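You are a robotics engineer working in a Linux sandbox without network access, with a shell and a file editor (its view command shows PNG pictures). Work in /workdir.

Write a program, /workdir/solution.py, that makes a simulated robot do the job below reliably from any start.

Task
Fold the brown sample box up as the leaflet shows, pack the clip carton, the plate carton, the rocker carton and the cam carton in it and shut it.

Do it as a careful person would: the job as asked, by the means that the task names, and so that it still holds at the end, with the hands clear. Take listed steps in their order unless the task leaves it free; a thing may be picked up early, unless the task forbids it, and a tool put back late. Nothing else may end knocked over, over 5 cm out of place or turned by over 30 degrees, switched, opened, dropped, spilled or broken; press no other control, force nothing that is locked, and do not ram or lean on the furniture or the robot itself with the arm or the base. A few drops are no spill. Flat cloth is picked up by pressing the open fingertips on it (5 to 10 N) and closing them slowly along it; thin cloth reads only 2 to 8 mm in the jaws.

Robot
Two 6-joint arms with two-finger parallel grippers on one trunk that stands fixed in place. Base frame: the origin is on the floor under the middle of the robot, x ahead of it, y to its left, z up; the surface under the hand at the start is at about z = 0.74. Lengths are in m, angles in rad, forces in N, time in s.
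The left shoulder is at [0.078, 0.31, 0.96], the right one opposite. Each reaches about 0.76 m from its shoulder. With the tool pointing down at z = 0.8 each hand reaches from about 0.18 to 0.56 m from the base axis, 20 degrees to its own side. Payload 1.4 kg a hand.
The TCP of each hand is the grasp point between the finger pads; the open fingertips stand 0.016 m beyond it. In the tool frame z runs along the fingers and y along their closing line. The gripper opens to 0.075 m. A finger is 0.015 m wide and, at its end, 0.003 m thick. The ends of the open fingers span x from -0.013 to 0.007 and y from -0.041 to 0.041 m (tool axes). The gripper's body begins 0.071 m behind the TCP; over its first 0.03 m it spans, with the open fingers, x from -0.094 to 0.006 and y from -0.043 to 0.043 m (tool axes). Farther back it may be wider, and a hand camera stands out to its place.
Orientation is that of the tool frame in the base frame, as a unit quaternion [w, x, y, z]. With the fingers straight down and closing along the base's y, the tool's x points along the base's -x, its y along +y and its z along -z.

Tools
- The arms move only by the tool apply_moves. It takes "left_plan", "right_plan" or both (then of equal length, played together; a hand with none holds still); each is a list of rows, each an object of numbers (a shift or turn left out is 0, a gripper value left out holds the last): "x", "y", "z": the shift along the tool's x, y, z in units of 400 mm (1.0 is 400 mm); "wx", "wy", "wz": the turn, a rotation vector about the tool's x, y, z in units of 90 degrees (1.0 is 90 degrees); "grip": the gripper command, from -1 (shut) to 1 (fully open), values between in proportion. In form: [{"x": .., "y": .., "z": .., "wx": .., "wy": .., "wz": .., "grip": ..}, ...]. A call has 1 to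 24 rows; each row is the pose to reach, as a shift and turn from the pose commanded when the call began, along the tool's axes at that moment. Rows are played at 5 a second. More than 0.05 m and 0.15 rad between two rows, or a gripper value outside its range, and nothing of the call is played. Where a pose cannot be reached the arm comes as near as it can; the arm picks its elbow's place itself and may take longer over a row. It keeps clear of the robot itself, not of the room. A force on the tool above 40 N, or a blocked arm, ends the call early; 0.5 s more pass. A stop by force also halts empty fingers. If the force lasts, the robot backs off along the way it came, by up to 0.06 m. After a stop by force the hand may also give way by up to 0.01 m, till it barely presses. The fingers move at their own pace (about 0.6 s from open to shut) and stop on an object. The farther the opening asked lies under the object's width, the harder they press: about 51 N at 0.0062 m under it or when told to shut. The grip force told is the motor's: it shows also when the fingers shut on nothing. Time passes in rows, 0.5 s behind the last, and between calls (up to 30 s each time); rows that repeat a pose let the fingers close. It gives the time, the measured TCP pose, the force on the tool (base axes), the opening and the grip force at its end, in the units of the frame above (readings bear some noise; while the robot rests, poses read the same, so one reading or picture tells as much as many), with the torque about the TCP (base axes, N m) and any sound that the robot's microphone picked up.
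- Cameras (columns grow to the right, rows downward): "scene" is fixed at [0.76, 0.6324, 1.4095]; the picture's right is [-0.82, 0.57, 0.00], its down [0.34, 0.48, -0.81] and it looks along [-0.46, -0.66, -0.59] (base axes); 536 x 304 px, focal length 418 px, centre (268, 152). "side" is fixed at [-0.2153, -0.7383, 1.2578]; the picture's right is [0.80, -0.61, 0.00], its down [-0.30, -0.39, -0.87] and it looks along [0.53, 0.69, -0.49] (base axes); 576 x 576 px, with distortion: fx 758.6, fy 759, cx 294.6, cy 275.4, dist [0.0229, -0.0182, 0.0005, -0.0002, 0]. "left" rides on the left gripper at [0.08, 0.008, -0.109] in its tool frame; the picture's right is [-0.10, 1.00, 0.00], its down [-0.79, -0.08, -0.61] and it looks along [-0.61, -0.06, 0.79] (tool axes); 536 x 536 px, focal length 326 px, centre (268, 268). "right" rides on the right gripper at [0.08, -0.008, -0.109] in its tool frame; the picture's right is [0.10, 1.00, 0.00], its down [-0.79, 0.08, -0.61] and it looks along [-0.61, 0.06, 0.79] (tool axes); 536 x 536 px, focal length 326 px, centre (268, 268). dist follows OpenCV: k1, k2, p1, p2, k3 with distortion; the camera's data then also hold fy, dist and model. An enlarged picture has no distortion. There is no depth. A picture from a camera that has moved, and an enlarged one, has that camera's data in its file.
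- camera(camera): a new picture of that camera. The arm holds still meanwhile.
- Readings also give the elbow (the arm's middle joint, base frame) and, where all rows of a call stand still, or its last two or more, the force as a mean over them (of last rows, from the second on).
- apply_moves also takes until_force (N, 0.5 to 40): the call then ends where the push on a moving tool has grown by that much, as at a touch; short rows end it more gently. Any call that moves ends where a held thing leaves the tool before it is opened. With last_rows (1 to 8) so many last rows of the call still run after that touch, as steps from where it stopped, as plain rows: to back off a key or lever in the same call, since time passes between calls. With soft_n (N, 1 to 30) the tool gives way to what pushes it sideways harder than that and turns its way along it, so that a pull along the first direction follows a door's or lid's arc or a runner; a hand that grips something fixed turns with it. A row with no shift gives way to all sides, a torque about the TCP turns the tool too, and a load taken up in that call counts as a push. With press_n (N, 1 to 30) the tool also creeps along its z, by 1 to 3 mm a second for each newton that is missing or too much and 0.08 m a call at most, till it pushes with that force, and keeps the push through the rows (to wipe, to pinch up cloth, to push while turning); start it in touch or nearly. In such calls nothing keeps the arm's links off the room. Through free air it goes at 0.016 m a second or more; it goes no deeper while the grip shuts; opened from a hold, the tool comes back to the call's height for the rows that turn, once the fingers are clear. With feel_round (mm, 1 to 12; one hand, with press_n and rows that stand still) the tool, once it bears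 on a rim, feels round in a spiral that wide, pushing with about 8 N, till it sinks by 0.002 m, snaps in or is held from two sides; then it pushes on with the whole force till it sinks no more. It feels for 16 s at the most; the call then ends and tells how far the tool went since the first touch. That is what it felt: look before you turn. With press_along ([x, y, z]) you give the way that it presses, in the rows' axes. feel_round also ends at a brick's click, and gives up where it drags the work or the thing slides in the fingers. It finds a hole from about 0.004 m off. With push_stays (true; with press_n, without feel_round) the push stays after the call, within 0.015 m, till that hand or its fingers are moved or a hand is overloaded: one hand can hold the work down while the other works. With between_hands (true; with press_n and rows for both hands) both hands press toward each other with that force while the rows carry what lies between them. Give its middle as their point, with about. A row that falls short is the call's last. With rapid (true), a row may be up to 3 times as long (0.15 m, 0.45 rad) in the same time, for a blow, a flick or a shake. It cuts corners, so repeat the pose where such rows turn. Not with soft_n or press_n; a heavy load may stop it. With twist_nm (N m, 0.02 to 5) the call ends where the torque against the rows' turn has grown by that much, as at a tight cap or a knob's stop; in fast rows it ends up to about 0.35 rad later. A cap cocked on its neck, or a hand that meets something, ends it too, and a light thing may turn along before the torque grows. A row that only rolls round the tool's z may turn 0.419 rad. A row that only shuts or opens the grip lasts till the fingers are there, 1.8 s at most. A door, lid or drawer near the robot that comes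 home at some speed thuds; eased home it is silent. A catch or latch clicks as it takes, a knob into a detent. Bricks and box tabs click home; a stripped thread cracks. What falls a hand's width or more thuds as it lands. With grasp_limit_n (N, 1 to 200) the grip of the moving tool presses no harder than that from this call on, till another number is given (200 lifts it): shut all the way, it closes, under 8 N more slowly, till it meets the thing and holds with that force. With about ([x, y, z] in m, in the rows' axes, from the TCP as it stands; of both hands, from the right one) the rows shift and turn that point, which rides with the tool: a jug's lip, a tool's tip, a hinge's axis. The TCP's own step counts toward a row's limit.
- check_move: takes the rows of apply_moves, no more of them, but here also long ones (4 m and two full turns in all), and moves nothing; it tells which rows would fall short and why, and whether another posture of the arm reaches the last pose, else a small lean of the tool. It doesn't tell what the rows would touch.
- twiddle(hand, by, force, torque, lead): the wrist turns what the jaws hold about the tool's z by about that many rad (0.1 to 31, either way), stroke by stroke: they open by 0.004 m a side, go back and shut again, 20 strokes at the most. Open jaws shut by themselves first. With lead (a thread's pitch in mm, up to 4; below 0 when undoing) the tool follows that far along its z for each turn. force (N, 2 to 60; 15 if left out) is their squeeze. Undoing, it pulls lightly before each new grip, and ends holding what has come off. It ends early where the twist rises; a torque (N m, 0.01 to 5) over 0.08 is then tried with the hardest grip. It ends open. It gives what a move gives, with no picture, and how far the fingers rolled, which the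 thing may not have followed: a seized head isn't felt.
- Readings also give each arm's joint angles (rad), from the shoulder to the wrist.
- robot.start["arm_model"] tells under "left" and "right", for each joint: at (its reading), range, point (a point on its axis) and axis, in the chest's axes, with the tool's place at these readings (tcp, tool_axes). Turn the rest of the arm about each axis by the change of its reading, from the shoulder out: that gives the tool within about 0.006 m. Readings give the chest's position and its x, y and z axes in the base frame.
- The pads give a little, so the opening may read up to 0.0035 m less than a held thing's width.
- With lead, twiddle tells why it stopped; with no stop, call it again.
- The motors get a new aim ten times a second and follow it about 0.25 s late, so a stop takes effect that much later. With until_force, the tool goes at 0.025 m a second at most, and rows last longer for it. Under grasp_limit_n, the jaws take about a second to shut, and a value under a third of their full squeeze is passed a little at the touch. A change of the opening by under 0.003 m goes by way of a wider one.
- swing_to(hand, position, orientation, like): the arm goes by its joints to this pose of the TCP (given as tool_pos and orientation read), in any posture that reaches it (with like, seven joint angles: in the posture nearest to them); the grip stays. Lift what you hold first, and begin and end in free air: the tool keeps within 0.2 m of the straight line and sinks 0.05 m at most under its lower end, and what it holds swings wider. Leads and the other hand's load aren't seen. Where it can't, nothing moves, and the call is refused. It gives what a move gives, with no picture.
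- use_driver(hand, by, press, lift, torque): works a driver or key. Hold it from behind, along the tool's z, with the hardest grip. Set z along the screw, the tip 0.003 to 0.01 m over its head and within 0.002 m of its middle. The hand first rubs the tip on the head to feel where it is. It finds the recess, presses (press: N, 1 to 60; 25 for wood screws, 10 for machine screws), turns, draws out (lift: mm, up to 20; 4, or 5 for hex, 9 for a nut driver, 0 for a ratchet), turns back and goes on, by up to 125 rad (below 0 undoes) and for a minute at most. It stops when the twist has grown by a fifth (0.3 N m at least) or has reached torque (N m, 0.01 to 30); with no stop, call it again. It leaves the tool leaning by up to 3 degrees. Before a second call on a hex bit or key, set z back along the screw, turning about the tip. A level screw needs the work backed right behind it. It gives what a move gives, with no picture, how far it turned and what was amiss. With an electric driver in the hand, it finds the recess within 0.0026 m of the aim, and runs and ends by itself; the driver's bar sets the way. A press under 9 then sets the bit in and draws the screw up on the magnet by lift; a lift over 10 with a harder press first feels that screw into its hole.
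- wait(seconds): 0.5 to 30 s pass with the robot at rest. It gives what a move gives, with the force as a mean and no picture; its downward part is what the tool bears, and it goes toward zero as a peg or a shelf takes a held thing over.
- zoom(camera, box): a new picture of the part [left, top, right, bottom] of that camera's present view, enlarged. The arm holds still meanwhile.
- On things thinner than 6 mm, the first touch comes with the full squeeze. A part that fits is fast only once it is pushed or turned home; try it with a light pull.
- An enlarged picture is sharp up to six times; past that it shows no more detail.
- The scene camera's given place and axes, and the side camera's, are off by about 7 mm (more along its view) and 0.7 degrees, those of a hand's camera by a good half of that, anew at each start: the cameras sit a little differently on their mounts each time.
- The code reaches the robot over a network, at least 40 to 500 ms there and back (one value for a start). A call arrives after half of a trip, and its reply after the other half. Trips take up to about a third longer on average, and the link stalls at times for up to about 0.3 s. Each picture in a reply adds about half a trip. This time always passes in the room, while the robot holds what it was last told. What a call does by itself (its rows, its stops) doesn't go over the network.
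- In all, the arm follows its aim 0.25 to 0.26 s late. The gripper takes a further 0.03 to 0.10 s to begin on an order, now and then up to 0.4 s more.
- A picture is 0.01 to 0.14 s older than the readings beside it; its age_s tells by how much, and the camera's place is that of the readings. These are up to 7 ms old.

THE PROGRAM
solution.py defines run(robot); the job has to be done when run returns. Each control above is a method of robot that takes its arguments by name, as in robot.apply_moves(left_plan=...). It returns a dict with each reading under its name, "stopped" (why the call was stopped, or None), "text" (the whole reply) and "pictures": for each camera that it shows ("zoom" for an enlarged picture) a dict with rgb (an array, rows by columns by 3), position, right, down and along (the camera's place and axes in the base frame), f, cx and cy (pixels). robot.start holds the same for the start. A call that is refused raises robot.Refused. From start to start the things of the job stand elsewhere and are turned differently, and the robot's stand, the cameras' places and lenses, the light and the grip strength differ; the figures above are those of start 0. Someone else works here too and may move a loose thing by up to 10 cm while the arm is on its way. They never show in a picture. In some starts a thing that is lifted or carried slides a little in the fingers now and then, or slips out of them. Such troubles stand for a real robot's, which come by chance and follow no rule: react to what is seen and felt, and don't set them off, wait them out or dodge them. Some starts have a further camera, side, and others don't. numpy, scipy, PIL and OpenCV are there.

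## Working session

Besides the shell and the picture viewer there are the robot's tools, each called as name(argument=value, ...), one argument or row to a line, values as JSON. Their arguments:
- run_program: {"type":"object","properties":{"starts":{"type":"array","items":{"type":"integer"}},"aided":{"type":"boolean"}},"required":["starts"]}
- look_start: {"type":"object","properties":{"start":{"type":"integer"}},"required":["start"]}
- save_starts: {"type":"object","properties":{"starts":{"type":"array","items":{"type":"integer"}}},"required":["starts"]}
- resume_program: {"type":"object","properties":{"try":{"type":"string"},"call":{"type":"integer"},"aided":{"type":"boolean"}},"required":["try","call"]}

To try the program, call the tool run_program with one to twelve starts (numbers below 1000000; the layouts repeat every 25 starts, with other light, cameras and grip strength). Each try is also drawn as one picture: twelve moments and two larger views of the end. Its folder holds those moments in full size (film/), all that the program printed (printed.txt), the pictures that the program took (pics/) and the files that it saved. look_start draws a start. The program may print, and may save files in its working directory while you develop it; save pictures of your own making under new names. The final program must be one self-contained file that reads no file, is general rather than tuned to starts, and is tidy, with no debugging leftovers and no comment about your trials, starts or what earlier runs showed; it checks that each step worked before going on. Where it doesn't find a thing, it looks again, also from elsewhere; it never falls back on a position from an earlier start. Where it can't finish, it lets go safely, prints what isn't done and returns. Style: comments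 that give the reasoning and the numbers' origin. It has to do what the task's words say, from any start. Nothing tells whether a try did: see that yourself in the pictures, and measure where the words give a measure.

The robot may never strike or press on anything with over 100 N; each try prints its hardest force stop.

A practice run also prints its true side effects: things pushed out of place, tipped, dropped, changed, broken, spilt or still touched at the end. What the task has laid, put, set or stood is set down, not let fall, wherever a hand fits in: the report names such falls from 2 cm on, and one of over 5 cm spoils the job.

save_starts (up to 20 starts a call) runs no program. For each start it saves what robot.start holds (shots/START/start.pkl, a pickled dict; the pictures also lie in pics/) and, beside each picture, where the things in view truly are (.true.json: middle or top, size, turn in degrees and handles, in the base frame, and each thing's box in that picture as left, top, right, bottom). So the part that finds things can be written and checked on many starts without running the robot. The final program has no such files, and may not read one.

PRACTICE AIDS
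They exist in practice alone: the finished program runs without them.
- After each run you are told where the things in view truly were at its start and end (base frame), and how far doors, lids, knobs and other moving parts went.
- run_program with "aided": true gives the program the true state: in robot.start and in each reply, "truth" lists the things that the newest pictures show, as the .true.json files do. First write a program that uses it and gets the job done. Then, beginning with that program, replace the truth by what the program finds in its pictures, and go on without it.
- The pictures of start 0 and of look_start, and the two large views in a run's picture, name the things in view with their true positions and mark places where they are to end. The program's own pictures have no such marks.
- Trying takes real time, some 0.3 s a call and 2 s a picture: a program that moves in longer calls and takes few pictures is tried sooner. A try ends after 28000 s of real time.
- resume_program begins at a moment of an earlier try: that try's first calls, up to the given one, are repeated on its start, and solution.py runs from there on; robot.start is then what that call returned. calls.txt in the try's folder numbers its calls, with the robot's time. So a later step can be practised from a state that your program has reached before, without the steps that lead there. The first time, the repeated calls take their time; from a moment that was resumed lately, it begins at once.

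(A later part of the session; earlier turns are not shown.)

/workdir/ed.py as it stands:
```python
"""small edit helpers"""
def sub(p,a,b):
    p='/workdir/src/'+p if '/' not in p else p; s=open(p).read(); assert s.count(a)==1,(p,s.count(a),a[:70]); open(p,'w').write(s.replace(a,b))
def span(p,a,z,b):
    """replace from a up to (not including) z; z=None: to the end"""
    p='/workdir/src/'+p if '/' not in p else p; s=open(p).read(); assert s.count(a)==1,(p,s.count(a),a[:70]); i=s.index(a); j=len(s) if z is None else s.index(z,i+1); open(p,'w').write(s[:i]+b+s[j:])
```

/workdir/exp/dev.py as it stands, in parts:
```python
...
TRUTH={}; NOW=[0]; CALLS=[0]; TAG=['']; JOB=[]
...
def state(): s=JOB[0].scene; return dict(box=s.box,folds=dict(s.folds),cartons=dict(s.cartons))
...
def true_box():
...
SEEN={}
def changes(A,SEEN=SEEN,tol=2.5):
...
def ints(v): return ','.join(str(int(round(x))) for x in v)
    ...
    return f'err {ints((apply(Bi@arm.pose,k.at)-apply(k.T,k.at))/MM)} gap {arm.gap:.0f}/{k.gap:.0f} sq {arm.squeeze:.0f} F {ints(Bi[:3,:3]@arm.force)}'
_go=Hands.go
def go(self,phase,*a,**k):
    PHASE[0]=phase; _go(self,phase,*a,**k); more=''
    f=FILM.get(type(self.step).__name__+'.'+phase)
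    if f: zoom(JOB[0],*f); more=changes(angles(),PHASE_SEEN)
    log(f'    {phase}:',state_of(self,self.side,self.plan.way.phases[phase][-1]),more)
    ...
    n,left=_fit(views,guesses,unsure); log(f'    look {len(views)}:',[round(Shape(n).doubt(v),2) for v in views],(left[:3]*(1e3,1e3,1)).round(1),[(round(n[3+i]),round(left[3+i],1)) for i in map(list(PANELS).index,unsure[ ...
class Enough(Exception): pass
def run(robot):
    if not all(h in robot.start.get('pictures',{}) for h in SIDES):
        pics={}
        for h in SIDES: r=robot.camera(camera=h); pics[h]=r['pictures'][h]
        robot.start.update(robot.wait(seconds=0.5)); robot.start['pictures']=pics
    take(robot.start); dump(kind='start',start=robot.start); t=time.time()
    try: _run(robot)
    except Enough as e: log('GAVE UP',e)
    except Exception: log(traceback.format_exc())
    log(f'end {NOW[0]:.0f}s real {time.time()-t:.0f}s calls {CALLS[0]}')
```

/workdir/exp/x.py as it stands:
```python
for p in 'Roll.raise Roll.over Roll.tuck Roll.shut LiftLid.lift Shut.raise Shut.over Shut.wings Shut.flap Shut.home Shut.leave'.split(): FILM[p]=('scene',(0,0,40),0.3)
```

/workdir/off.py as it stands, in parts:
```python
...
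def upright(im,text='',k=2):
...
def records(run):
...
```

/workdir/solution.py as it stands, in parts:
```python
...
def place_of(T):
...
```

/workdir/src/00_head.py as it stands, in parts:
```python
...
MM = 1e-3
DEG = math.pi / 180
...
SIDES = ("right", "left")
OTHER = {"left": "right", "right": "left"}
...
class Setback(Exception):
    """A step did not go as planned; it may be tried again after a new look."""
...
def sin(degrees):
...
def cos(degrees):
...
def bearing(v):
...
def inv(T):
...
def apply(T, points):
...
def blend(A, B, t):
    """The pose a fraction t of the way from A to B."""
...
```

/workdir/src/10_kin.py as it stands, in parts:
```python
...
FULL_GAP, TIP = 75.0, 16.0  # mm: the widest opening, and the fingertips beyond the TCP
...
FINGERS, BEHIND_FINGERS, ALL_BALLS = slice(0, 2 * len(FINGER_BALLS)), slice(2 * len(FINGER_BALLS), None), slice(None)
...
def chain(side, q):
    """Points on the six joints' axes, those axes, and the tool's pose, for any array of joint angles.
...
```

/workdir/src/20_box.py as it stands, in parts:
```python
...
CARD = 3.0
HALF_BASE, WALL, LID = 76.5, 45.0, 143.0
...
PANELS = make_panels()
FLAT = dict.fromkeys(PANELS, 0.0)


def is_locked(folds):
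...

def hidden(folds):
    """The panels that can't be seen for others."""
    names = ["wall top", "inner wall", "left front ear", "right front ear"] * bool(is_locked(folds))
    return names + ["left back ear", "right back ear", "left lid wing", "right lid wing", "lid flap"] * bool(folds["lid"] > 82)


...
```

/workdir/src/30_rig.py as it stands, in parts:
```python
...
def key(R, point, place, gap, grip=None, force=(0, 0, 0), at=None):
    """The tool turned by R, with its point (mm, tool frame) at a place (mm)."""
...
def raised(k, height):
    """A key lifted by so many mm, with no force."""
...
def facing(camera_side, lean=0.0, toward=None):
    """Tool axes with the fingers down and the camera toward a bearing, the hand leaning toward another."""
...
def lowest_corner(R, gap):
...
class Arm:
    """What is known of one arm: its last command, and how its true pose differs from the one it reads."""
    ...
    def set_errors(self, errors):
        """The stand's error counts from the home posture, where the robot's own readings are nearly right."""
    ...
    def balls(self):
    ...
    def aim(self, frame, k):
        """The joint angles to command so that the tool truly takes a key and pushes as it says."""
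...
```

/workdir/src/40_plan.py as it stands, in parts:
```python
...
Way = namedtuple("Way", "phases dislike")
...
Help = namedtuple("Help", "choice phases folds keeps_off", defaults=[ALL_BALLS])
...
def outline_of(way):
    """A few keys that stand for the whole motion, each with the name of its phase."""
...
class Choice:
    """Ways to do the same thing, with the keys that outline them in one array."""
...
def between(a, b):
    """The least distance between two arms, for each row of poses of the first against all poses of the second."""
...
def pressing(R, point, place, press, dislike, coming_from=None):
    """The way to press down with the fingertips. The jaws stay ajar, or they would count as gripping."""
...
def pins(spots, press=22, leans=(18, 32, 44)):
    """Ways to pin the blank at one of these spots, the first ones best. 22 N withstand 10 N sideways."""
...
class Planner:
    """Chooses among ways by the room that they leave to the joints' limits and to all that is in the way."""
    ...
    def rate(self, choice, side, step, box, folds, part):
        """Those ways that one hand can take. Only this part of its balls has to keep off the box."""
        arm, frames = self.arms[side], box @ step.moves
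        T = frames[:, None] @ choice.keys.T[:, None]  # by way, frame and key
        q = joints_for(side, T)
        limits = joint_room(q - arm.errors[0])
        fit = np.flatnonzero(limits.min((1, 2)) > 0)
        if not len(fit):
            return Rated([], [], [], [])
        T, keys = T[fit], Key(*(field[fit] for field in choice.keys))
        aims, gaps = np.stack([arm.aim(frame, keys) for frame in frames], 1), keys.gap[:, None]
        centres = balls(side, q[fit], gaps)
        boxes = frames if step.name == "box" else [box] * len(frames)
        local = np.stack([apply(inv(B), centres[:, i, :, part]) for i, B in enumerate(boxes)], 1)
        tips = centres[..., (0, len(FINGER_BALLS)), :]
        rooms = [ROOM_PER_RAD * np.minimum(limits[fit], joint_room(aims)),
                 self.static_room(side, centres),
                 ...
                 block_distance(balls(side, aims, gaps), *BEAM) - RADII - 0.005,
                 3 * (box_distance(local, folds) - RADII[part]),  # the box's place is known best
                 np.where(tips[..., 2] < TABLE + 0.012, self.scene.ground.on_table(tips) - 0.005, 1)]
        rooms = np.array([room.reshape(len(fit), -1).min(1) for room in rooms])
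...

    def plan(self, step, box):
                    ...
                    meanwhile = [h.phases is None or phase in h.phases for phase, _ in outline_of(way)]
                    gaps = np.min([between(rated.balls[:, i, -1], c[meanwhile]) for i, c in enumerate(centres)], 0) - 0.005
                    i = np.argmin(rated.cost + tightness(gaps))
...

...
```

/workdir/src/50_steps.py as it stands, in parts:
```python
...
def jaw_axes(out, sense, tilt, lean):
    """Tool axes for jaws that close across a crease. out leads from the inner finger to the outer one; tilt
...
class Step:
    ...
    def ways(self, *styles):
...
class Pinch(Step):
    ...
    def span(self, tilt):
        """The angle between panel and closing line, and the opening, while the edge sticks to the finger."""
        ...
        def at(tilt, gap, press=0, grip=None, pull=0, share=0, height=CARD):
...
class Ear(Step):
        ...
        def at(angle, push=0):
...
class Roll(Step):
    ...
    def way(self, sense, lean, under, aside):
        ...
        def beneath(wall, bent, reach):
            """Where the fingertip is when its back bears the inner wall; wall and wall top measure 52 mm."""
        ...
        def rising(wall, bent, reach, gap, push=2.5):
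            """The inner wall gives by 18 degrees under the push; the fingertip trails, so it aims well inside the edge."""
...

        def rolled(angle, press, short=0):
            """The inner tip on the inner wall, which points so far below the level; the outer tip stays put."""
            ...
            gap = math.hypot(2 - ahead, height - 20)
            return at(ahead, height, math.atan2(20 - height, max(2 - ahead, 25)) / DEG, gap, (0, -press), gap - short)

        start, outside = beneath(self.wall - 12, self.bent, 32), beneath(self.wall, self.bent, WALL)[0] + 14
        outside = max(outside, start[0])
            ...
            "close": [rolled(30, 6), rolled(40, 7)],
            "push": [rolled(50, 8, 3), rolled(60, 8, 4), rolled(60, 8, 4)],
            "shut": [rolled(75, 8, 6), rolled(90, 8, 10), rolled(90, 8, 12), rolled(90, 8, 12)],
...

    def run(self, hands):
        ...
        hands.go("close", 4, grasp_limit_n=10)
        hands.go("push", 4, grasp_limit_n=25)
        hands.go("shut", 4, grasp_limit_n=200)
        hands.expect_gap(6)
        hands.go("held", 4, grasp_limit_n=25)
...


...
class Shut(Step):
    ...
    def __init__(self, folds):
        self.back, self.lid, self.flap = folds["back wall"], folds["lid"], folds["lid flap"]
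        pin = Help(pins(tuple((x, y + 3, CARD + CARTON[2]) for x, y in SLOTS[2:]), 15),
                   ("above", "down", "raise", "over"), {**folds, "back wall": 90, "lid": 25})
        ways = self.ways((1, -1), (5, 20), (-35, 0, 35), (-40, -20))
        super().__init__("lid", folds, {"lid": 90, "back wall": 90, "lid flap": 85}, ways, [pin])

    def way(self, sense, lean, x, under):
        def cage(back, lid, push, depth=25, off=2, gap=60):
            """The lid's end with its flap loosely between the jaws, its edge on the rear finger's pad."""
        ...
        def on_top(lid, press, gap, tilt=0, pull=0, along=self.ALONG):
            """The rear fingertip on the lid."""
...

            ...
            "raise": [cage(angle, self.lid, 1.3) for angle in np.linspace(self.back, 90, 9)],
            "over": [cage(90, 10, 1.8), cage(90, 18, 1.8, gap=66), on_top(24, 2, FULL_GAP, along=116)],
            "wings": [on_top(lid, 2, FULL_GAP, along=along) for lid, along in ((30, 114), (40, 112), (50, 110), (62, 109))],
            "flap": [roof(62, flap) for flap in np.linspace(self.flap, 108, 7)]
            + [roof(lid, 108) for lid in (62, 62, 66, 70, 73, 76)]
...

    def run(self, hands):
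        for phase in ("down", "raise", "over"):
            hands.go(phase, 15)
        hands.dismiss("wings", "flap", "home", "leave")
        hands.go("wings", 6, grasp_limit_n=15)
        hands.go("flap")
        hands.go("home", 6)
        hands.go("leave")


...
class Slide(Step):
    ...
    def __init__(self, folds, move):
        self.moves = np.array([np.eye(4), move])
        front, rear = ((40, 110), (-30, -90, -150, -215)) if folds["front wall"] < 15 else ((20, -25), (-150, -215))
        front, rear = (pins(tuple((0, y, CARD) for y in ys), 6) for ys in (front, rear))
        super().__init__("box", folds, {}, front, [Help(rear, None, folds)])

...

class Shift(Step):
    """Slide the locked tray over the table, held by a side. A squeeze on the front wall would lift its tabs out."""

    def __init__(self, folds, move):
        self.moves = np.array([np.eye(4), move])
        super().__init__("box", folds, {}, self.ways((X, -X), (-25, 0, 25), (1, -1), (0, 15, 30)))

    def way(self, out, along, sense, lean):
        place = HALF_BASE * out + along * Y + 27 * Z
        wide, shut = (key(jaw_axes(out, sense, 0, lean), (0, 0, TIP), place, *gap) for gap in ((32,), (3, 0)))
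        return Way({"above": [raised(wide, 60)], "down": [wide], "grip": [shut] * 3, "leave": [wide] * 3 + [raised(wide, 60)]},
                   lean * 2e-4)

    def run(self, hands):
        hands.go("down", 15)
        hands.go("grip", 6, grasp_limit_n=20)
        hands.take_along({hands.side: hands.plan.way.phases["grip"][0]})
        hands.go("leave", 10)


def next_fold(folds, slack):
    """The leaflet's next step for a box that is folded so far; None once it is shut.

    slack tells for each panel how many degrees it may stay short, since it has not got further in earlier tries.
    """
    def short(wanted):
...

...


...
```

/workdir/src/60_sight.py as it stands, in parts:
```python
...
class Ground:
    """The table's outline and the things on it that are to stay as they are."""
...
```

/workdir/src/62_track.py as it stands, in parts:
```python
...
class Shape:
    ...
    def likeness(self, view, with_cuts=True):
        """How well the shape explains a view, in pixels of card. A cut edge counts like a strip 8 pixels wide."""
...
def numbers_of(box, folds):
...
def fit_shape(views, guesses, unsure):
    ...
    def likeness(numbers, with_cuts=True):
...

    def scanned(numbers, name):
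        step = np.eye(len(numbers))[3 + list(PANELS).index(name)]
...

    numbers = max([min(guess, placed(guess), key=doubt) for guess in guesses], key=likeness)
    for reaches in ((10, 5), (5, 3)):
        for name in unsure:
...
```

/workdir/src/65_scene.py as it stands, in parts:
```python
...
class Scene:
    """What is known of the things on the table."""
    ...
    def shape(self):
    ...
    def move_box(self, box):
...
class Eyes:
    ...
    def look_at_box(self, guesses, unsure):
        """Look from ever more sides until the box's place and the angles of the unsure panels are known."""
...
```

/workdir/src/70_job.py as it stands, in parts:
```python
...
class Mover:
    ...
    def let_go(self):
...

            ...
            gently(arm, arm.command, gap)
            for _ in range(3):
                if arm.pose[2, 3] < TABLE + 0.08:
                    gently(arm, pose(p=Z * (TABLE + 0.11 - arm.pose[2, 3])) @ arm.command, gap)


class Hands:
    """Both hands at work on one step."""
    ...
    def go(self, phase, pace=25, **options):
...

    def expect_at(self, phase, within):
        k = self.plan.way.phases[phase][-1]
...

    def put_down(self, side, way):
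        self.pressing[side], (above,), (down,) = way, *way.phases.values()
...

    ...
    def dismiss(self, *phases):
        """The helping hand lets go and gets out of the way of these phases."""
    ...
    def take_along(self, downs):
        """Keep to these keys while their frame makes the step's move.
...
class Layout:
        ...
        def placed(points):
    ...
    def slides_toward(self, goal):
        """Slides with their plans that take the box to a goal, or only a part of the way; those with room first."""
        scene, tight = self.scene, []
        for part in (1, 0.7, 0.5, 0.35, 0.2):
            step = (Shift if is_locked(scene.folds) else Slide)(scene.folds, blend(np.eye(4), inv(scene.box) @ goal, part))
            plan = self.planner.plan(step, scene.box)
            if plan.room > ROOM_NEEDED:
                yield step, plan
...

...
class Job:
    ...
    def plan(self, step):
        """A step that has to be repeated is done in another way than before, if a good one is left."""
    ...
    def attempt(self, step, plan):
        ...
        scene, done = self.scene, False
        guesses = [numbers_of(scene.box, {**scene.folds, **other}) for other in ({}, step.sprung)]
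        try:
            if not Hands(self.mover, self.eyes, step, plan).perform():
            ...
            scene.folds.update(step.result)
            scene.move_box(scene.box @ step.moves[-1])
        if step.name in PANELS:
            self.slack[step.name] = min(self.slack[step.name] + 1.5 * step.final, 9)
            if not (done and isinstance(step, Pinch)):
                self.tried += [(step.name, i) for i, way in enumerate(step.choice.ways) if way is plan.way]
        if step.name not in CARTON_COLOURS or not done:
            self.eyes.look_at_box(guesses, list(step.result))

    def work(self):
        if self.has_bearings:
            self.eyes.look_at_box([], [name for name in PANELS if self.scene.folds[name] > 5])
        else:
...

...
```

```bash
cd /workdir && cat src/65_scene.py; sed -n 62,111p src/20_box.py
```

```text
# ---------------------------------------------------------------- looking

def lookouts(arm):
    """Some thousand postures from which a hand's camera looks down at the table."""
    low, high = (-1.3, -0.6, 0.6, math.pi - 1.1, -0.8, -1.9), (1.3, 1.3, 2.7, math.pi + 0.5, 0.8, 1.9)
    q = np.random.default_rng(0).uniform(low, high, (30000, 6))
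    q[:, 3] -= q[:, 1] + q[:, 2]  # what was drawn is the hand's whole pitch
    x, _, z = chain(arm.side, q)[2][:, :3, 3].T
    return q[(joint_room(q) > 0.1) & (x > 0.2) & (z > TABLE + 0.1) & (z < TABLE + 0.42)]


class Scene:
    """What is known of the things on the table."""

    def __init__(self):
        self.ground, self.box, self.folds, self.cartons = Unknown, on_table(0.4, 0, 0), dict(FLAT), {}

    @property
    def packed(self):
        """The cartons that lie in the box, with their poses in its frame."""
        local = {name: inv(self.box) @ carton for name, carton in self.cartons.items()}
        return {name: T for name, T in local.items() if is_locked(self.folds) and abs(T[:2, 3]).max() < HALF_BASE * MM}

    @property
    def missing(self):
        return [name for name in CARTON_COLOURS if name not in self.cartons]

    @property
    def shape(self):
        return Shape(numbers_of(self.box, self.folds))

    def move_box(self, box):
        self.cartons.update({name: box @ T for name, T in self.packed.items()})
        self.box = box


class Eyes:
    """Takes the hands' cameras to where they see best, and keeps the scene up to date."""

    def __init__(self, mover):
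        self.mover, self.arms, self.scene = mover, mover.arms, mover.scene
        self.lookouts = {side: lookouts(arm) for side, arm in self.arms.items()}
        self.alarmed = False

    def picture(self, side):
        picture = self.mover.rig.call("camera", camera=side)["pictures"][side]
        return View(self.arms[side], self.arms[OTHER[side]], picture)

    def in_sight(self, side, points):
        """For each lookout: which points it has in the clear part of its picture, and where its camera is."""
        arm = self.arms[side]
        cameras = arm.camera_pose(self.lookouts[side])
        pixels, depths = arm.project(cameras, points)
        aside, row = abs(pixels[..., 0] - arm.centre[0]), pixels[..., 1]
        steep = unit(cameras[:, None, :3, 3] - points)[..., 2] > 0.5
        return (depths > 0.1) & (aside < 255) & (row > 12) & (row < FINGERTIP_ROW + aside / 4) & steep, cameras[:, :3, 3]

    def look_from(self, side, merits, target=None):
        """A view from the best lookout that the arm can get to."""
        postures = self.lookouts[side][np.argsort(-merits)[:1500]]
        postures = postures[self.mover.planner.free_room(side, postures, FULL_GAP, alone=True) > 0.025]
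        for q in postures[:20]:
            try:
                needed = balls(side, np.linspace(self.arms[side].q, q, 5)[1:], FULL_GAP)
                if target is not None:
                    needed = np.vstack([needed, needed[-1:] + 0.7 * (target - needed[-1, 0])])
                self.mover.make_room(OTHER[side], needed)
                self.mover.swing(side, q)
                return self.picture(side)
            except Setback:
                self.mover.let_go()
        raise Setback(f"the {side} camera can't get a view")

    def survey(self):
        """Views that together cover all within reach."""
        spots = np.array([(x, y, TABLE) for x in np.arange(0.2, 0.9, 0.05) for y in np.arange(-0.7, 0.75, 0.05)])
        spots = spots[np.hypot(spots[:, 0], np.maximum(abs(spots[:, 1]) - 0.25, 0)) < 0.87]
        views, wanted = [], np.ones(len(spots))
        for side in SIDES * 3:
            self.mover.rig.set_grip(side, 4)
            sight = self.in_sight(side, spots)[0]
            views.append(self.look_from(side, sight @ wanted))
            wanted *= 1 - 0.8 * sample(views[-1].free, views[-1].pixels(spots))
        return views

    def align(self, views, matches):
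        """Take the newest views into the calibration, first roughly and then ever more finely."""
        scene, new = self.scene, views[len(matches):]
        for reach in (24, 12, 5, 3):
            shifts = [view.offset(folded(scene.box, FLAT), 80) if reach == 24 else 0 for view in new]
            found = [view.match(scene.box, FLAT, reach, shift) for view, shift in zip(new, shifts)]
            scene.box = calibrate(self.arms, views, matches + found, scene.box, reach / 6)
        matches += found

    def calibrating_views(self):
        """Find the blank, and learn the arms' errors from many views of it."""
        scene, views, matches = self.scene, self.survey(), []
        scene.box, share = find_box(views, FLAT, range(-180, 180, 6))
        if share < 0.3:
            raise Setback("the blank is not in sight")
        self.align(views, matches)
        scene.ground = Ground(views, scene.box, folded(scene.box, FLAT))
        rim = np.vstack(folded(scene.box, FLAT))[::3]
        for side in SIDES:
            sight, places = self.in_sight(side, rim[rim[:, 0] > 0.17])
            good = np.minimum(sight.mean(1), 0.6) * 20 - 10 * np.maximum(places[:, 2] - TABLE - 0.3, 0)
            for _ in range(10):
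                # The less a posture is like the earlier ones, the more it tells.
                novelty = cdist(self.lookouts[side], [view.q for view in views if view.arm.side == side], "seuclidean",
                                V=self.lookouts[side].var(0)).min(1)
                views.append(self.look_from(side, good + novelty))
                self.align(views, matches)
        scene.box = calibrate(self.arms, views, [view.match(scene.box, FLAT, 3) for view in views], scene.box, 0.5)
        if sum(scene.shape.doubt(view) > 0.2 for view in views) > 1:
            raise Setback("the views of the blank disagree; it may have been moved")
        return views

    def get_bearings(self):
        scene = self.scene
        for arm in self.arms.values():
            arm.set_errors(USUAL_ERRORS)
        views = self.calibrating_views()
        scene.cartons = {name: carton for name in CARTON_COLOURS if (carton := find_carton(views, name)) is not None}
        for name in scene.missing:
            self.search_for(name)
        own_things = folded(scene.box, FLAT) + [apply(carton, 1.4 * CARTON_CORNERS) for carton in scene.cartons.values()]
        scene.ground = Ground(views, scene.box, own_things)

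    def views_of(self, points, most):
        """Ever more views of some points, each from another direction."""
        middle, views = points.mean(0), []
        sights = {side: self.in_sight(side, points) for side in SIDES}
        while len(views) < most:
            merits = {}
            for side, (sight, places) in sights.items():
                directions, earlier = unit(places - middle), [-Z] + [unit(view.camera[:3, 3] - middle) for view in views]
                novelty = np.minimum(cdist(directions, earlier).min(1), 0.7)
                effort = 8 * np.linalg.norm(places - middle, axis=1) + 0.2 * abs(self.lookouts[side] - self.arms[side].q).max(1)
                merits[side] = 10 * sight.mean(1) + 4 * novelty + 2 * directions[:, 2] - effort
            side = max(SIDES, key=lambda side: merits[side].max())
            views.append(self.look_from(side, merits[side], middle))
            yield views

    def look_at_box(self, guesses, unsure):
        """Look from ever more sides until the box's place and the angles of the unsure panels are known."""
        scene = self.scene
        corners = dict(zip(PANELS, scene.shape.placed(SLABS)))
        points = np.vstack([own[::4] for own in corners.values()] + [corners[name] for name in unsure[:1] * 4])
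        guesses = [numbers_of(scene.box, scene.folds), *guesses]
        enough = np.r_[0.0012, 0.0012, 0.5, [2.5 if name in unsure[:1] else np.inf for name in PANELS]]
        for views in itertools.islice(self.views_of(points[points[:, 0] > BEAM[1, 0]], 5), 1, None):
            numbers, spread = fit_shape(views, guesses, unsure)
            shape = Shape(numbers)
            doubt = np.mean([shape.doubt(view) for view in views])
            if doubt < 0.08 and (spread < enough).all():
                break
            if doubt > 0.08:
                guesses += [numbers, numbers_of(find_box(views, shape.folds, numbers[2] + np.arange(-60, 61, 6))[0], shape.folds)]
                unsure = [*unsure, *(name for name in PANELS if shape.folds[name] > 5 and name not in unsure)]
        if doubt > 0.25:
            scene.move_box(find_box(self.survey(), scene.folds, range(-180, 180, 6))[0])
            raise Setback("the box doesn't look as it should")
        scene.move_box(shape.box)
        scene.folds = shape.folds
        self.note_cartons(views)

    def note_cartons(self, views):
        """Bring up to date the loose cartons that these views show, and forget those whose places are bare."""
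        cartons = self.scene.cartons
        for name in cartons.keys() - self.scene.packed.keys():
            found, spot = find_carton(views, name, cartons[name]), apply(cartons[name], CARTON_CORNERS * (0.6, 0.6, 1))
            if found is not None:
                cartons[name] = found
            elif any(view.sees(spot).all() and sample(np.float32(view.table), view.pixels(spot)).mean() > 0.6 for view in views):
                self.look_at_carton(name)

    def look_at_carton(self, name, *other_places):
        """Look for a carton where it should be, then at the other places, then everywhere."""
        for near in (self.scene.cartons[name], *other_places):
            for views in self.views_of(apply(near, CARTON_CORNERS * (3, 4, 1)), 3):
                if (found := find_carton(views[-1:], name, near)) is not None:
                    self.scene.cartons[name] = found
                    return
        del self.scene.cartons[name]
        self.search_for(name)

    def search_for(self, name):
        """Look over the whole table, and closer at whatever has a carton's colour."""
        for spot in spots_of(self.survey(), name)[:4]:
            near = on_table(*spot, 0)
            for views in self.views_of(apply(near, CARTON_CORNERS * (3, 4, 1)), 2):
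                if (found := find_carton(views, name, near)) is not None:
                    self.scene.cartons[name] = found
                    return

    def confirm(self, side, name):
        """With a hand just above its work: whether the box and the carton that is named still lie as was seen."""
        scene, view = self.scene, self.picture(side)
        if name in scene.cartons:
            carton, found = scene.cartons[name], find_carton([view], name, scene.cartons[name])
            if found is None:
                raise Setback(f"the {name} is gone")
            scene.cartons[name] = found
            return apart(carton, found)[0] < 0.004 and abs(wrap(place_of(found)[2] - place_of(carton)[2], 180)) < 8
        shape = Shape(refine([view], numbers_of(scene.box, scene.folds), np.r_[0.008, 0.008, 2, [0.01] * len(PANELS)], (14, 6, 3))[0])
        alarmed = apart(shape.box, scene.box)[0] > 0.007 or shape.doubt(view) > 0.15
        # A second alarm right after the box was looked at again is this one view's fault.
        self.alarmed = alarmed and not self.alarmed
        if self.alarmed:
            raise Setback("the box has been moved")
        return True

        poses[name] = poses[panel.parent] @ turned(hinge, axis * folds[name] * DEG)
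    del poses[None]
    return poses


def box_distance(points, folds):
    """How far points in the box frame lie from the panels that stand up."""
    distance = np.full(points.shape[:-1], 1.0)
    for name, T in panel_poses(folds).items():
        if T[2, 2] < cos(8):
            outline = PANELS[name].outline
            low, high = np.r_[outline.min(0), 0] * MM, np.r_[outline.max(0), CARD] * MM
            distance = np.minimum(distance, block_distance(apply(inv(T), points), low, high))
    return distance


def slab(outline, low, high):
    """The corners (m) of a plate with this outline (mm), first its lower face and then its upper one."""
    return np.array([np.c_[outline, np.full(len(outline), z)] for z in (low, high)]) * MM


SLABS = {name: slab(panel.outline, 0, CARD) for name, panel in PANELS.items()}


def edge_points(corners):
    """Points about 5 mm apart along a slab's edges, each with a second one a little farther along its edge."""
    pairs = []
    for a, b in zip(corners.reshape(-1, 3), np.roll(corners, -1, 1).reshape(-1, 3)):
        n = int(np.linalg.norm(b - a) / 0.005)
        pairs += [a + (i + 0.5) / n * (b - a) + np.outer((0, MM), unit(b - a)) for i in range(n)]
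    return np.array(pairs)


EDGES = {name: edge_points(corners) for name, corners in SLABS.items()}


def folded(box, folds, points=SLABS):
    """Each panel's corners, or other points of it, as they lie in the room."""
    return [apply(box @ T, points[name].reshape(-1, 3)) for name, T in panel_poses(folds).items()]


CARTON = np.array([54.0, 42.0, 20.0])
SLOTS = ((-32, -32), (32, -32), (32, 22), (-32, 22))  # they leave room for the fingers, the wings and the flap
CARTON_CORNERS = slab(np.array([(1, 1), (1, -1), (-1, -1), (-1, 1)]) * CARTON[:2] / 2, 0, CARTON[2]).reshape(-1, 3)


def carton_distance(centres, radii, carton):
    return block_distance(apply(inv(carton), centres), CARTON_CORNERS.min(0), CARTON_CORNERS.max(0)) - radii
```

```bash
cd /workdir && cp -r src old/src_v4 && cat > e1.py <<'E'
from ed import *
S='50_steps.py'
# Slide and Shift
span(S,'        front, rear = ((40, 110)','        super().__init__("box", folds, {}, front','''        # The arms trail by some millimetres, so only fingertips that are far apart can turn the blank.
        front, rear = ((145, 100), (-150, -95, -215, -40)) if folds["front wall"] + folds["wall top"] < 8 else ((20, -25), (-150, -215))
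        front, rear = (pins(tuple((0, y, CARD) for y in ys), 9) for ys in (front, rear))
''')
span(S,'class Shift(Step):','def next_fold','''class Shift(Step):
    """Slide the box over the table, held by a side that stands. A squeeze on the front wall would lift its tabs out."""

    STANDING = 58

    def __init__(self, folds, move):
        self.moves, self.folds = np.array([np.eye(4), move]), folds
        sides = [name for name in ("left side", "right side") if folds[name] > self.STANDING]
        super().__init__("box", folds, {}, self.ways(sides, (-25, 0, 25), (1, -1), (0, 15, 30)))

    def way(self, side, along, sense, lean):
        out, angle = PANELS[side].out, self.folds[side]
        place = (HALF_BASE + 25 * cos(angle)) * out + along * Y + (CARD / 2 + 25 * sin(angle)) * Z
        wide, shut = (key(jaw_axes(out, sense, angle - 90, lean), (0, 0, TIP), place, *gap) for gap in ((32,), (3, 0)))
        return Way({"above": [raised(wide, 60)], "down": [wide], "grip": [shut] * 3, "leave": [wide] * 3 + [raised(wide, 60)]},
                   lean * 2e-4)

    def run(self, hands):
        hands.go("down", 15)
        hands.go("grip", 6, grasp_limit_n=25)
        hands.take_along({hands.side: hands.plan.way.phases["grip"][0]})
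        hands.go("leave", 10)


''')
span('70_job.py','        scene, tight = self.scene, []','            plan = self.planner.plan(step, scene.box)','''        scene, tight = self.scene, []
        kinds = [Shift] * bool(max(scene.folds["left side"], scene.folds["right side"]) > Shift.STANDING)
        for kind, part in itertools.product(kinds + [Slide] * (not is_locked(scene.folds)), (1, 0.7, 0.5, 0.35, 0.2)):
            step = kind(scene.folds, blend(np.eye(4), inv(scene.box) @ goal, part))
''')
# blocked arms, and the helper's way in and out
sub('40_plan.py','''                 3 * (box_distance''','''                 # An arm that is aimed too far from where it stands counts as blocked.
                 0.04 + 0.004 * np.linalg.norm(keys.force, axis=-1).max(1)[:, None, None]
                 - np.linalg.norm((chain(side, aims)[2] - T)[..., :3, 3], axis=-1),
                 3 * (box_distance''')
sub('40_plan.py','''                    gaps = np.min([between(rated.balls[:, i, -1], c[meanwhile]) for i, c in enumerate(centres)], 0) - 0.005''',
'''                    helper = rated.balls if h.phases else rated.balls[:, :, -1:]  # it may come or go in the middle of the step
                    gaps = np.min([between(helper[:, i], c[meanwhile]) for i, c in enumerate(centres)], 0) - 0.005''')
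# Roll
span(S,'        start, outside = beneath(self.wall - 12','            "push": [rolled','''        if self.wall < 30:
            start = beneath(self.wall - 12, self.bent, 32)
            down = at(max(beneath(self.wall, self.bent, WALL)[0] + 14, start[0]), start[1], under)
            # The jaws open wide early, so that the outer tip comes at the front wall from outside and not from above.
            raising = [at(*start, under)] + [rising(wall, 0, np.interp(wall, (30, 82), (24, 28)), np.interp(wall, (25, 65), (3, FULL_GAP)))
                                             for wall in np.linspace(self.wall, 82, 10)]
            over = [rising(87, 58, 30, FULL_GAP, 3), rising(87, 76, 33, 62, 3)]
        else:
            # After a roll that did not lock, the inner wall is too limp to lift by; the outer tip stands the wall up.
            down, raising = at(-20, 64, -35, FULL_GAP), [at(-45, 70, -35, FULL_GAP, (-2.5, 0)), at(-59, 77, -35, FULL_GAP, (-5, 0))]
            over = [at(-42, 70, -40, 57, (-5, 0))]
        return Way({
            "above": [raised(down, 65)],
            "down": [down],
            "raise": raising,
            "over": over + [at(-34, 58, under, 50, (0, -4))],
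            # A front wall that is pushed past square turns the ears under the inner wall, so the push leans outward.
            "tuck": [at(-38, 42, -30, 50, (1.2, -5))] * 2,
            "close": [rolled(30, 6), rolled(40, 7)],
''')
sub(S,'gap, (0, -press), gap - short)','gap, (1.5 * cos(angle), -press), gap - short)')
sub(S,'''        hands.go("push", 4, grasp_limit_n=25)
        hands.go("shut", 4, grasp_limit_n=200)
''','''        for _ in range(3):
            hands.go("push", 4, grasp_limit_n=25)
            hands.go("shut", 4, grasp_limit_n=200)
            if hands.miss("shut")[2] < 12:
                break
''')
span('70_job.py','    def expect_at(','    def put_down','''    def miss(self, phase, helping=False):
        """By how much (mm) the working hand, or the helping one, misses the last key of a phase."""
        side, way = (self.helper, self.pressing[self.helper]) if helping else (self.side, self.plan.way)
        k = way.phases[phase][-1]
        return (apply(inv(self.frame) @ self.rig.arms[side].pose, k.at) - apply(k.T, k.at)) / MM

    def expect_at(self, phase, within, helping=False):
        if np.linalg.norm(self.miss(phase, helping)) > within:
            raise Setback(f"the fingers did not get to their place ({phase})")

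''')
# Shut
span(S,'        pin = Help(pins(tuple((x, y + 3','        ways = self.ways((1, -1), (5, 20)','''        # The light box would slide and tip, so the other hand holds it down by a side's top edge until the wings are in.
        # The fingertips' long side lies across that edge, so that they can't miss it.
        styles = itertools.product((-25, 0, 25), (0, 180), (25, 35, 45, 55), (-HALF_BASE, HALF_BASE), (35, 50))
        rim = [pressing(facing(turn + flip, lean, turn + 90), lowest_corner(facing(flip, lean, 90), 4), (x, y, WALL + 1.5), 13, y * 1e-4)
               for turn, flip, lean, x, y in styles]
        pin = Help(Choice(rim), ("above", "down", "raise", "over", "wings"), {**folds, "back wall": 90, "lid": 54}, BEHIND_FINGERS)
''')
span(S,'            "over": [cage(90, 10','            "flap": [roof','''            "over": [cage(90, 10, 1.8), cage(90, 18, 1.8, gap=66), on_top(24, 1, FULL_GAP, pull=-1.8, along=114)],
            # The wings only get past the back ears while the back wall is pushed quite upright.
            "wings": [on_top(lid, 2.4 * sin(lid), FULL_GAP, pull=-0.8 - 1.4 * cos(lid), along=111) for lid in (30, 38, 46, 54)],
            "lower": [on_top(62, 2, FULL_GAP)],
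''')
span(S,'        hands.dismiss("wings", "flap"','        hands.go("flap")','''        hands.go("wings", 6, grasp_limit_n=15)
        hands.dismiss("lower", "flap", "home", "leave")
        hands.go("lower", 6)
''')
sub(S,'''        for phase in ("down", "raise", "over"):
            hands.go(phase, 15)''','''        hands.expect_at("down", 12, helping=True)
        for phase in ("down", "raise", "over"):
            hands.go(phase, 15)''')
E
python3 e1.py && cat > t40.py <<'E'
"""t40.py run call: plan the next fold from the state at that call"""
from off import *
import time
def load(run,call):
    for r in records(run):
        if r['kind']=='start': arms={h:Arm(h,r['start']) for h in SIDES}
        if r['kind']=='cal':
            [arms[h].set_errors(r['errors'][h]) for h in SIDES]; g=Ground.__new__(Ground); vars(g).update(r['ground'])
        if r.get('call',1e9)<=call: S=r
        if r.get('call',0)>call: break
    s=Scene(); s.ground,s.box,s.folds,s.cartons=g,S['box'],S['folds'],S['cartons']; return Planner(arms,s)
def describe(w):
    R=list(w.phases.values())[1][0].T; return f'cam {bearing(R[:,0]):.0f} lean {math.acos(-R[2,2]*.99999)/DEG:.0f}>{bearing(-R[:,2]):.0f} x{R[0,3]/MM:.0f} y{R[1,3]/MM:.0f}'
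def show(step,p): print(type(step).__name__,step.name,p.side,round(p.room/MM),*([describe(p.way),'|',*map(describe,p.helps)] if p.way else []))
if __name__=='__main__':
  for a in sys.argv[1:]:
    run,call=a.split(':'); P=load(run,int(call)); step=next_fold(P.scene.folds,dict.fromkeys(FLAT,3)); t=time.time(); p=P.plan(step,P.scene.box); show(step,p)
    for side,w in [(p.side,p.way)]+[(OTHER[p.side],h) for h in p.helps] if p.way else []:
        print('   ',max((round(np.linalg.norm((chain(side,P.arms[side].aim(P.scene.box,k))[2]-P.scene.box@k.T)[:3,3])/MM),round(np.linalg.norm(k.force)),ph) for ph,k in outline_of(w)),end='')
    print()
E
python3 t40.py 059_start107:747 059_start113:762 059_start108:605 059_start108:125 059_start108:539 059_start102:384 059_start102:452 059_start107:631 059_start113:387
```

```text
Shut lid right 15 cam 167 lean 44>-120 x-14 y-262 | cam 180 lean 55>90 x76 y61
    (30, 6, 'home')    (77, 13, 'down')
Shut lid right 12 cam 167 lean 44>-120 x-14 y-261 | cam 180 lean 55>90 x76 y61
    (28, 2, 'wings')    (80, 13, 'down')
LiftLid back wall right 12 cam -90 lean 0>90 x72 y-216 | cam -132 lean 32>-150 x-32 y14
    (12, 2, 'lift')    (91, 22, 'down')
Pinch right side right 42 cam -90 lean 8>-90 x-62 y5 |
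    (87, 23, 'fold')
Pinch left lid wing None -1000

Roll front wall left 7 cam -163 lean 44>133 x-49 y197 | cam -136 lean 18>-60 x3 y-30 cam 130 lean 0>-180 x62 y74
    (54, 7, 'close')    (55, 22, 'down')    (31, 8, 'down')
Roll front wall left 7 cam -163 lean 44>133 x-49 y97 | cam -136 lean 18>-60 x3 y-30 cam 130 lean 0>-180 x62 y74
    (54, 7, 'close')    (55, 22, 'down')    (31, 8, 'down')
LiftLid back wall right 14 cam 90 lean 0>-90 x72 y-217 | cam -132 lean 32>-150 x-32 y14
    (8, 2, 'lift')    (104, 22, 'down')
Roll front wall left 7 cam -171 lean 38>115 x-45 y198 | cam 173 lean 44>-120 x0 y-23 cam 90 lean 15>-0 x66 y74
    (39, 7, 'close')    (82, 22, 'down')    (23, 8, 'down')
```

```bash
cd /workdir && head -12 off.py | cut -c1-150; sed -i 's/0.04 + 0.004 \* np.linalg.norm(keys.force/0.94 + 0.004 * np.linalg.norm(keys.force/' src/40_plan.py && python3 t40.py 059_start108:605 059_start108:539 059_start108:525 059_start108:206 059_start107:631 059_start113:617 | paste - - | cut -c1-170; sed -i 's/0.94 + 0.004/0.04 + 0.004/' src/40_plan.py; grep -A22 "^610 apply" runs/059_start108/texts.txt | grep -E "left_(tool|contact|wrist|joint)|stop|time" | cut -c1-220;  grep -A22 "^609 apply" runs/059_start108/texts.txt | grep -E "left_(tool|contact|wrist|joint)|stop|time"| cut -c1-200
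```

```text
"""offline harness: rebuild views of a run"""
import os
os.environ['OMP_NUM_THREADS']='1'; os.environ['OPENBLAS_NUM_THREADS']='1'
import sys,glob,pickle,time
for f in sorted(glob.glob('/workdir/src/*.py')): exec(compile(open(f).read(),f,'exec'))
np.set_printoptions(precision=3,suppress=True,linewidth=200)
def load(run):
    d=sorted(glob.glob(f'/workdir/runs/{run}*'))[-1]; D=pickle.load(open(d+'/shots.pkl','rb'))
    class R: start=D['start']
    job=Job(R); job.arms=job.mover.arms; views=[]
    for s in D['shots']:
        if s['cam'] not in SIDES or s['zoom']: continue
LiftLid back wall right 21 cam -90 lean 0>90 x72 y-216 | cam 83 lean 44>150 x22 y15	    (12, 2, 'lift')    (164, 22, 'down')
Pinch left lid wing right 48 cam 90 lean 0>-180 x69 y-205 |	    (162, 23, 'fold')
Pinch left lid wing right 30 cam -90 lean 0>-180 x74 y-205 |	    (122, 22, 'lift')
Pinch left side right 37 cam -90 lean 0>-180 x83 y0 |	    (137, 23, 'fold')
LiftLid back wall right 14 cam 90 lean 0>-90 x72 y-217 | cam 132 lean 32>150 x-32 y16	    (8, 2, 'lift')    (131, 22, 'down')
LiftLid back wall right 21 cam 90 lean 0>90 x72 y-216 | cam 132 lean 32>150 x-32 y16	    (22, 2, 'lift')    (122, 22, 'down')
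610 apply_moves time: 1154.0
left_tool_pos: [0.4196, -0.0616, 0.7787]
left_contact_force: [0.2, 0.5, 0.4]
left_wrist_torque: [-0.01, -0.02, 0.02]
left_joint angles: [0.899, 0.737, 0.0, 1.997, -0.442, 1.709, -0.855]
stops so far: 5, the hardest at 40 N
stopped in row 24 (left hand): the arm was blocked (hand on something outside); the commanded pose is now the measured one
611 apply_moves time: 1154.9
609 apply_moves time: 1147.8
left_tool_pos: [0.4177, -0.0551, 0.7823]
left_contact_force: [-3.7, 2.7, 1.7]
left_wrist_torque: [0.05, 0.02, 0.04]
left_joint angles: [0.897, 0.712, 0.0, 1.993, -0.38, 1.723, -0.852]
stops so far: 4, the hardest at 40 N
610 apply_moves time: 1154.0
left_tool_pos: [0.4196, -0.0616, 0.7787]
```

```bash
cd /workdir && sed -i 's/0.04 + 0.004 \* np/0.05 + 0.004 * np/' src/40_plan.py && cat > e2.py <<'E'
from ed import *
T='62_track.py'
span(T,'    def scanned(numbers, name):','    for reaches in ((10, 5)','''    def scanned(numbers, *names, step=4):
        places = [3 + list(PANELS).index(name) for name in names]
        tries = [numbers]
        for angles in itertools.product(*(range(0, 94 if name in STOPS_SQUARE else 122, step) for name in names)):
            tries.append(numbers.copy())
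            tries[-1][places] = angles
        return max(tries, key=lambda tried: likeness(tried) - 6 * min(abs(tried - numbers).max(), 25))

    def roughly(numbers):
        # The lid hangs on two creases, and neither can be told without the other.
        if "lid" in unsure:
            numbers = scanned(numbers, "back wall", "lid", step=15)
        numbers = min(numbers, placed(numbers), key=doubt)
        return scanned(numbers, "back wall", "lid", step=9) if "lid" in unsure else numbers

    numbers = max(map(roughly, guesses), key=likeness)
''')
sub('20_box.py','''FLAT = dict.fromkeys(PANELS, 0.0)
''','''FLAT = dict.fromkeys(PANELS, 0.0)
STOPS_SQUARE = ("left side", "right side", "front wall", "wall top", "back wall", "lid")  # these go no farther than 90 degrees
''')
sub('20_box.py','''def hidden(folds):''','''def loose(folds):
    """The panels that have been bent and can still move."""
    return [name for name in PANELS if folds[name] > 5 and (not is_locked(folds) or "lid" in name or name == "back wall")]


def hidden(folds):''')
sub('65_scene.py','''unsure = [*unsure, *(name for name in PANELS if shape.folds[name] > 5 and name not in unsure)]''','''unsure = list(dict.fromkeys(unsure + loose(shape.folds)))''')
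sub('70_job.py','''self.eyes.look_at_box([], [name for name in PANELS if self.scene.folds[name] > 5])''','''self.eyes.look_at_box([], loose(self.scene.folds))''')
sub('70_job.py','''        guesses = [numbers_of(scene.box, {**scene.folds, **other}) for other in ({}, step.sprung)]
''','''        guesses = [numbers_of(scene.box, scene.folds)]
''')
sub('70_job.py','''            scene.move_box(scene.box @ step.moves[-1])
''','''            scene.move_box(scene.box @ step.moves[-1])
        if step.sprung:
            # Until a look tells better, the arms keep clear of where the card would have sprung to.
            guesses.append(numbers_of(scene.box, scene.folds))
            scene.folds.update(step.sprung)
''')
E
python3 e2.py; cat > res.py <<'E'
"""res.py run:call ...: write exp/state.py with what the program knew at those calls; picked by the robot's time"""
from off import *
import base64,zlib
ALL={}
for a in sys.argv[1:]:
    run,call=a.split(':'); call=int(call); S={'call':call}
    for r in records(run):
        if r['kind']=='cal': S['errors']=r['errors']; S['ground']={k:np.float16(np.minimum(v,.2)) if isinstance(v,np.ndarray) else v for k,v in r['ground'].items()}
        if r.get('call',1e9)<=call: S.update({k:r[k] for k in('box','folds','cartons')})
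    t=[float(l.split()[1]) for l in open(f'runs/{run}/calls.txt') if l.split()[0]==str(call)][0]; ALL[t]=S; print(a,t)
open('exp/state.py','w').write(f'''import base64,zlib
STATES=pickle.loads(zlib.decompress(base64.b64decode({base64.b64encode(zlib.compress(pickle.dumps(ALL)))!r})))
def _bearings(self):
    STATE=STATES[min(STATES,key=lambda t:abs(t-NOW[0]))]
    s=self.scene; s.box,s.folds,s.cartons=STATE['box'],STATE['folds'],STATE['cartons']; s.ground=Ground.__new__(Ground); CALLS[0]=STATE['call']+EXTRA[0]; SEEN.update(s.folds); PHASE_SEEN.update(s.folds)
    vars(s.ground).update({{k:np.float32(v) if isinstance(v,np.ndarray) else v for k,v in STATE['ground'].items()}})
    for h,a in self.arms.items(): a.set_errors(STATE['errors'][h])
''')
E
python3 - <<'E'
from ed import *
sub('exp/dev.py',"robot.start['pictures']=pics","robot.start['pictures']=pics; EXTRA[0]=3")
sub('exp/dev.py',"class Enough(Exception)","EXTRA=[0]\nclass Enough(Exception)")
sub('exp/dev.py',"more=changes(angles(),PHASE_SEEN)","more=changes(angles(),PHASE_SEEN,1.5); more=f'{more} {slid(self)}'")
sub('exp/dev.py',"_go=Hands.go","""def slid(h):
    if '' not in TRUTH or TRUTH['']['t']<NOW[0]: return ''
    d=place_of(inv(h.frame)@GAUGE[0]@true_box())*(1e3,1e3,1); return 'box '+ints(d) if abs(d).max()>2.5 else ''
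_go=Hands.go""")
E
python3 res.py 059_start107:747 059_start113:762 059_start102:384 059_start102:452 059_start101:206 && ./mk.sh src/*.py exp/dev.py exp/aid.py exp/state.py exp/x.py && cat >> solution.py <<'E'

_attempt3=Job.attempt
def attempt3(self,step,plan):
    if 'wing' in step.name or isinstance(step,Ear): raise Enough('next')
    _attempt3(self,step,plan)
Job.attempt=attempt3
E
python3 -m py_compile solution.py
```

```text
059_start107:747 1286.3
059_start113:762 1613.9
059_start102:384 788.0
059_start102:452 910.0
059_start101:206 366.0
```

resume_program(
  try="059_start107",
  call=747,
  aided=true,
)

```text
start 107: the program ran to its end; ended at 1353 s after 42 calls; force stops 0; side effects: none; picture: runs/060_start107/film.png
truly, at the start (base frame, m): brown sample box middle [0.391, -0.185, 0.741], turned 169.0 degrees; clip carton middle [0.47, 0.06, 0.75], turned 67.0 degrees; brown sample box inside top [0.39, -0.187, 0.743], turned 169.0 degrees; plate carton middle [0.387, 0.057, 0.75], turned 42.0 degrees; rocker carton middle [0.602, 0.137, 0.75], turned -176.0 degrees; cam carton middle [0.457, 0.147, 0.75], turned -68.0 degrees; brown sample box right side middle [0.294, -0.166, 0.741], turned to -0.0 degrees (shut 90.0, open 0.0); brown sample box right front ear middle [0.314, -0.066, 0.741], turned to -0.0 degrees (shut 90.0, open 0.0); module grid middle [0.37, 0.58, 0.744], turned -89.0 degrees; cap nut middle [0.365, 0.41, 0.748], turned -90.0 degrees; brown sample box front wall middle [0.41, -0.088, 0.741], turned to -0.0 degrees (shut 90.0, open 0.0); brown sample box wall top middle [0.415, -0.063, 0.741], turned to 0.0 degrees (shut 90.0, open 0.0); lamp lens middle [0.43, 0.41, 0.746], turned -90.0 degrees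; brown sample box inner wall middle [0.42, -0.038, 0.741], turned to 0.0 degrees (shut 90.0, open 0.0); back box middle [0.485, 0.58, 0.774], turned -90.0 degrees; brown sample box right back ear middle [0.274, -0.263, 0.741], turned to 0.0 degrees (shut 90.0, open 0.0)
truly, at the end (base frame, m): brown sample box middle [0.414, -0.094, 0.741], turned 177.0 degrees; clip carton middle [0.38, -0.067, 0.753], turned 177.0 degrees; brown sample box inside top [0.414, -0.096, 0.743], turned 177.0 degrees; plate carton middle [0.443, -0.07, 0.753], turned -5.0 degrees; rocker carton middle [0.442, -0.126, 0.753], turned 175.0 degrees; cam carton middle [0.378, -0.123, 0.753], turned -4.0 degrees; brown sample box lid flap middle [0.408, -0.187, 0.928], turned to 56.9 degrees (shut 90.0, open 0.0); brown sample box right lid wing middle [0.337, -0.18, 0.85], turned to 90.0 degrees (shut 90.0, open 0.0); brown sample box lid middle [0.408, -0.201, 0.847], turned to 41.4 degrees (shut 90.0, open 0.0); dimmer knob middle [0.43, 0.35, 0.747], turned -90.0 degrees; brown sample box left lid wing middle [0.48, -0.188, 0.85], turned to 90.2 degrees (shut 90.0, open 0.0); rocker middle [0.505, 0.359, 0.747], turned -94.0 degrees; rocker middle [0.505, 0.415, 0.747], turned -87.0 degrees; brown sample box right back ear middle [0.358, -0.165, 0.765], turned to 89.2 degrees (shut 90.0, open 0.0); brown sample box back wall middle [0.408, -0.186, 0.758], turned to 48.2 degrees (shut 90.0, open 0.0); rocker middle [0.505, 0.303, 0.747], turned -84.0 degrees
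truly, parts that move: brown sample box right side turns from 90 (shut) to 0 (open) degrees: -0 at the start, -0 to 124.7 on the way, 88.5 at the end; brown sample box right front ear turns from 90 (shut) to 0 (open) degrees: -0 at the start, -0.7 to 164.1 on the way, 89.6 at the end; brown sample box front wall turns from 90 (shut) to 0 (open) degrees: -0 at the start, -0.1 to 91.9 on the way, 89.5 at the end; brown sample box wall top turns from 90 (shut) to 0 (open) degrees: 0 at the start, 0 to 80.2 on the way, 77.6 at the end; brown sample box inner wall turns from 90 (shut) to 0 (open) degrees: 0 at the start, 0 to 124.3 on the way, 101.3 at the end; brown sample box right back ear turns from 90 (shut) to 0 (open) degrees: 0 at the start, -0.7 to 172 on the way, 89.2 at the end; brown sample box back wall turns from 90 (shut) to 0 (open) degrees: -0 at the start, -0.3 to 48.2 on the way, 48.2 at the end; brown sample box right lid wing turns from 90 (shut) to 0 (open) degrees: 0 at the start, 0 to 121.4 on the way, 90 at the end
Setback at the lid: the box has been moved
Setback at the lid: a hand fell short
Not done: the lid is not folded home
```

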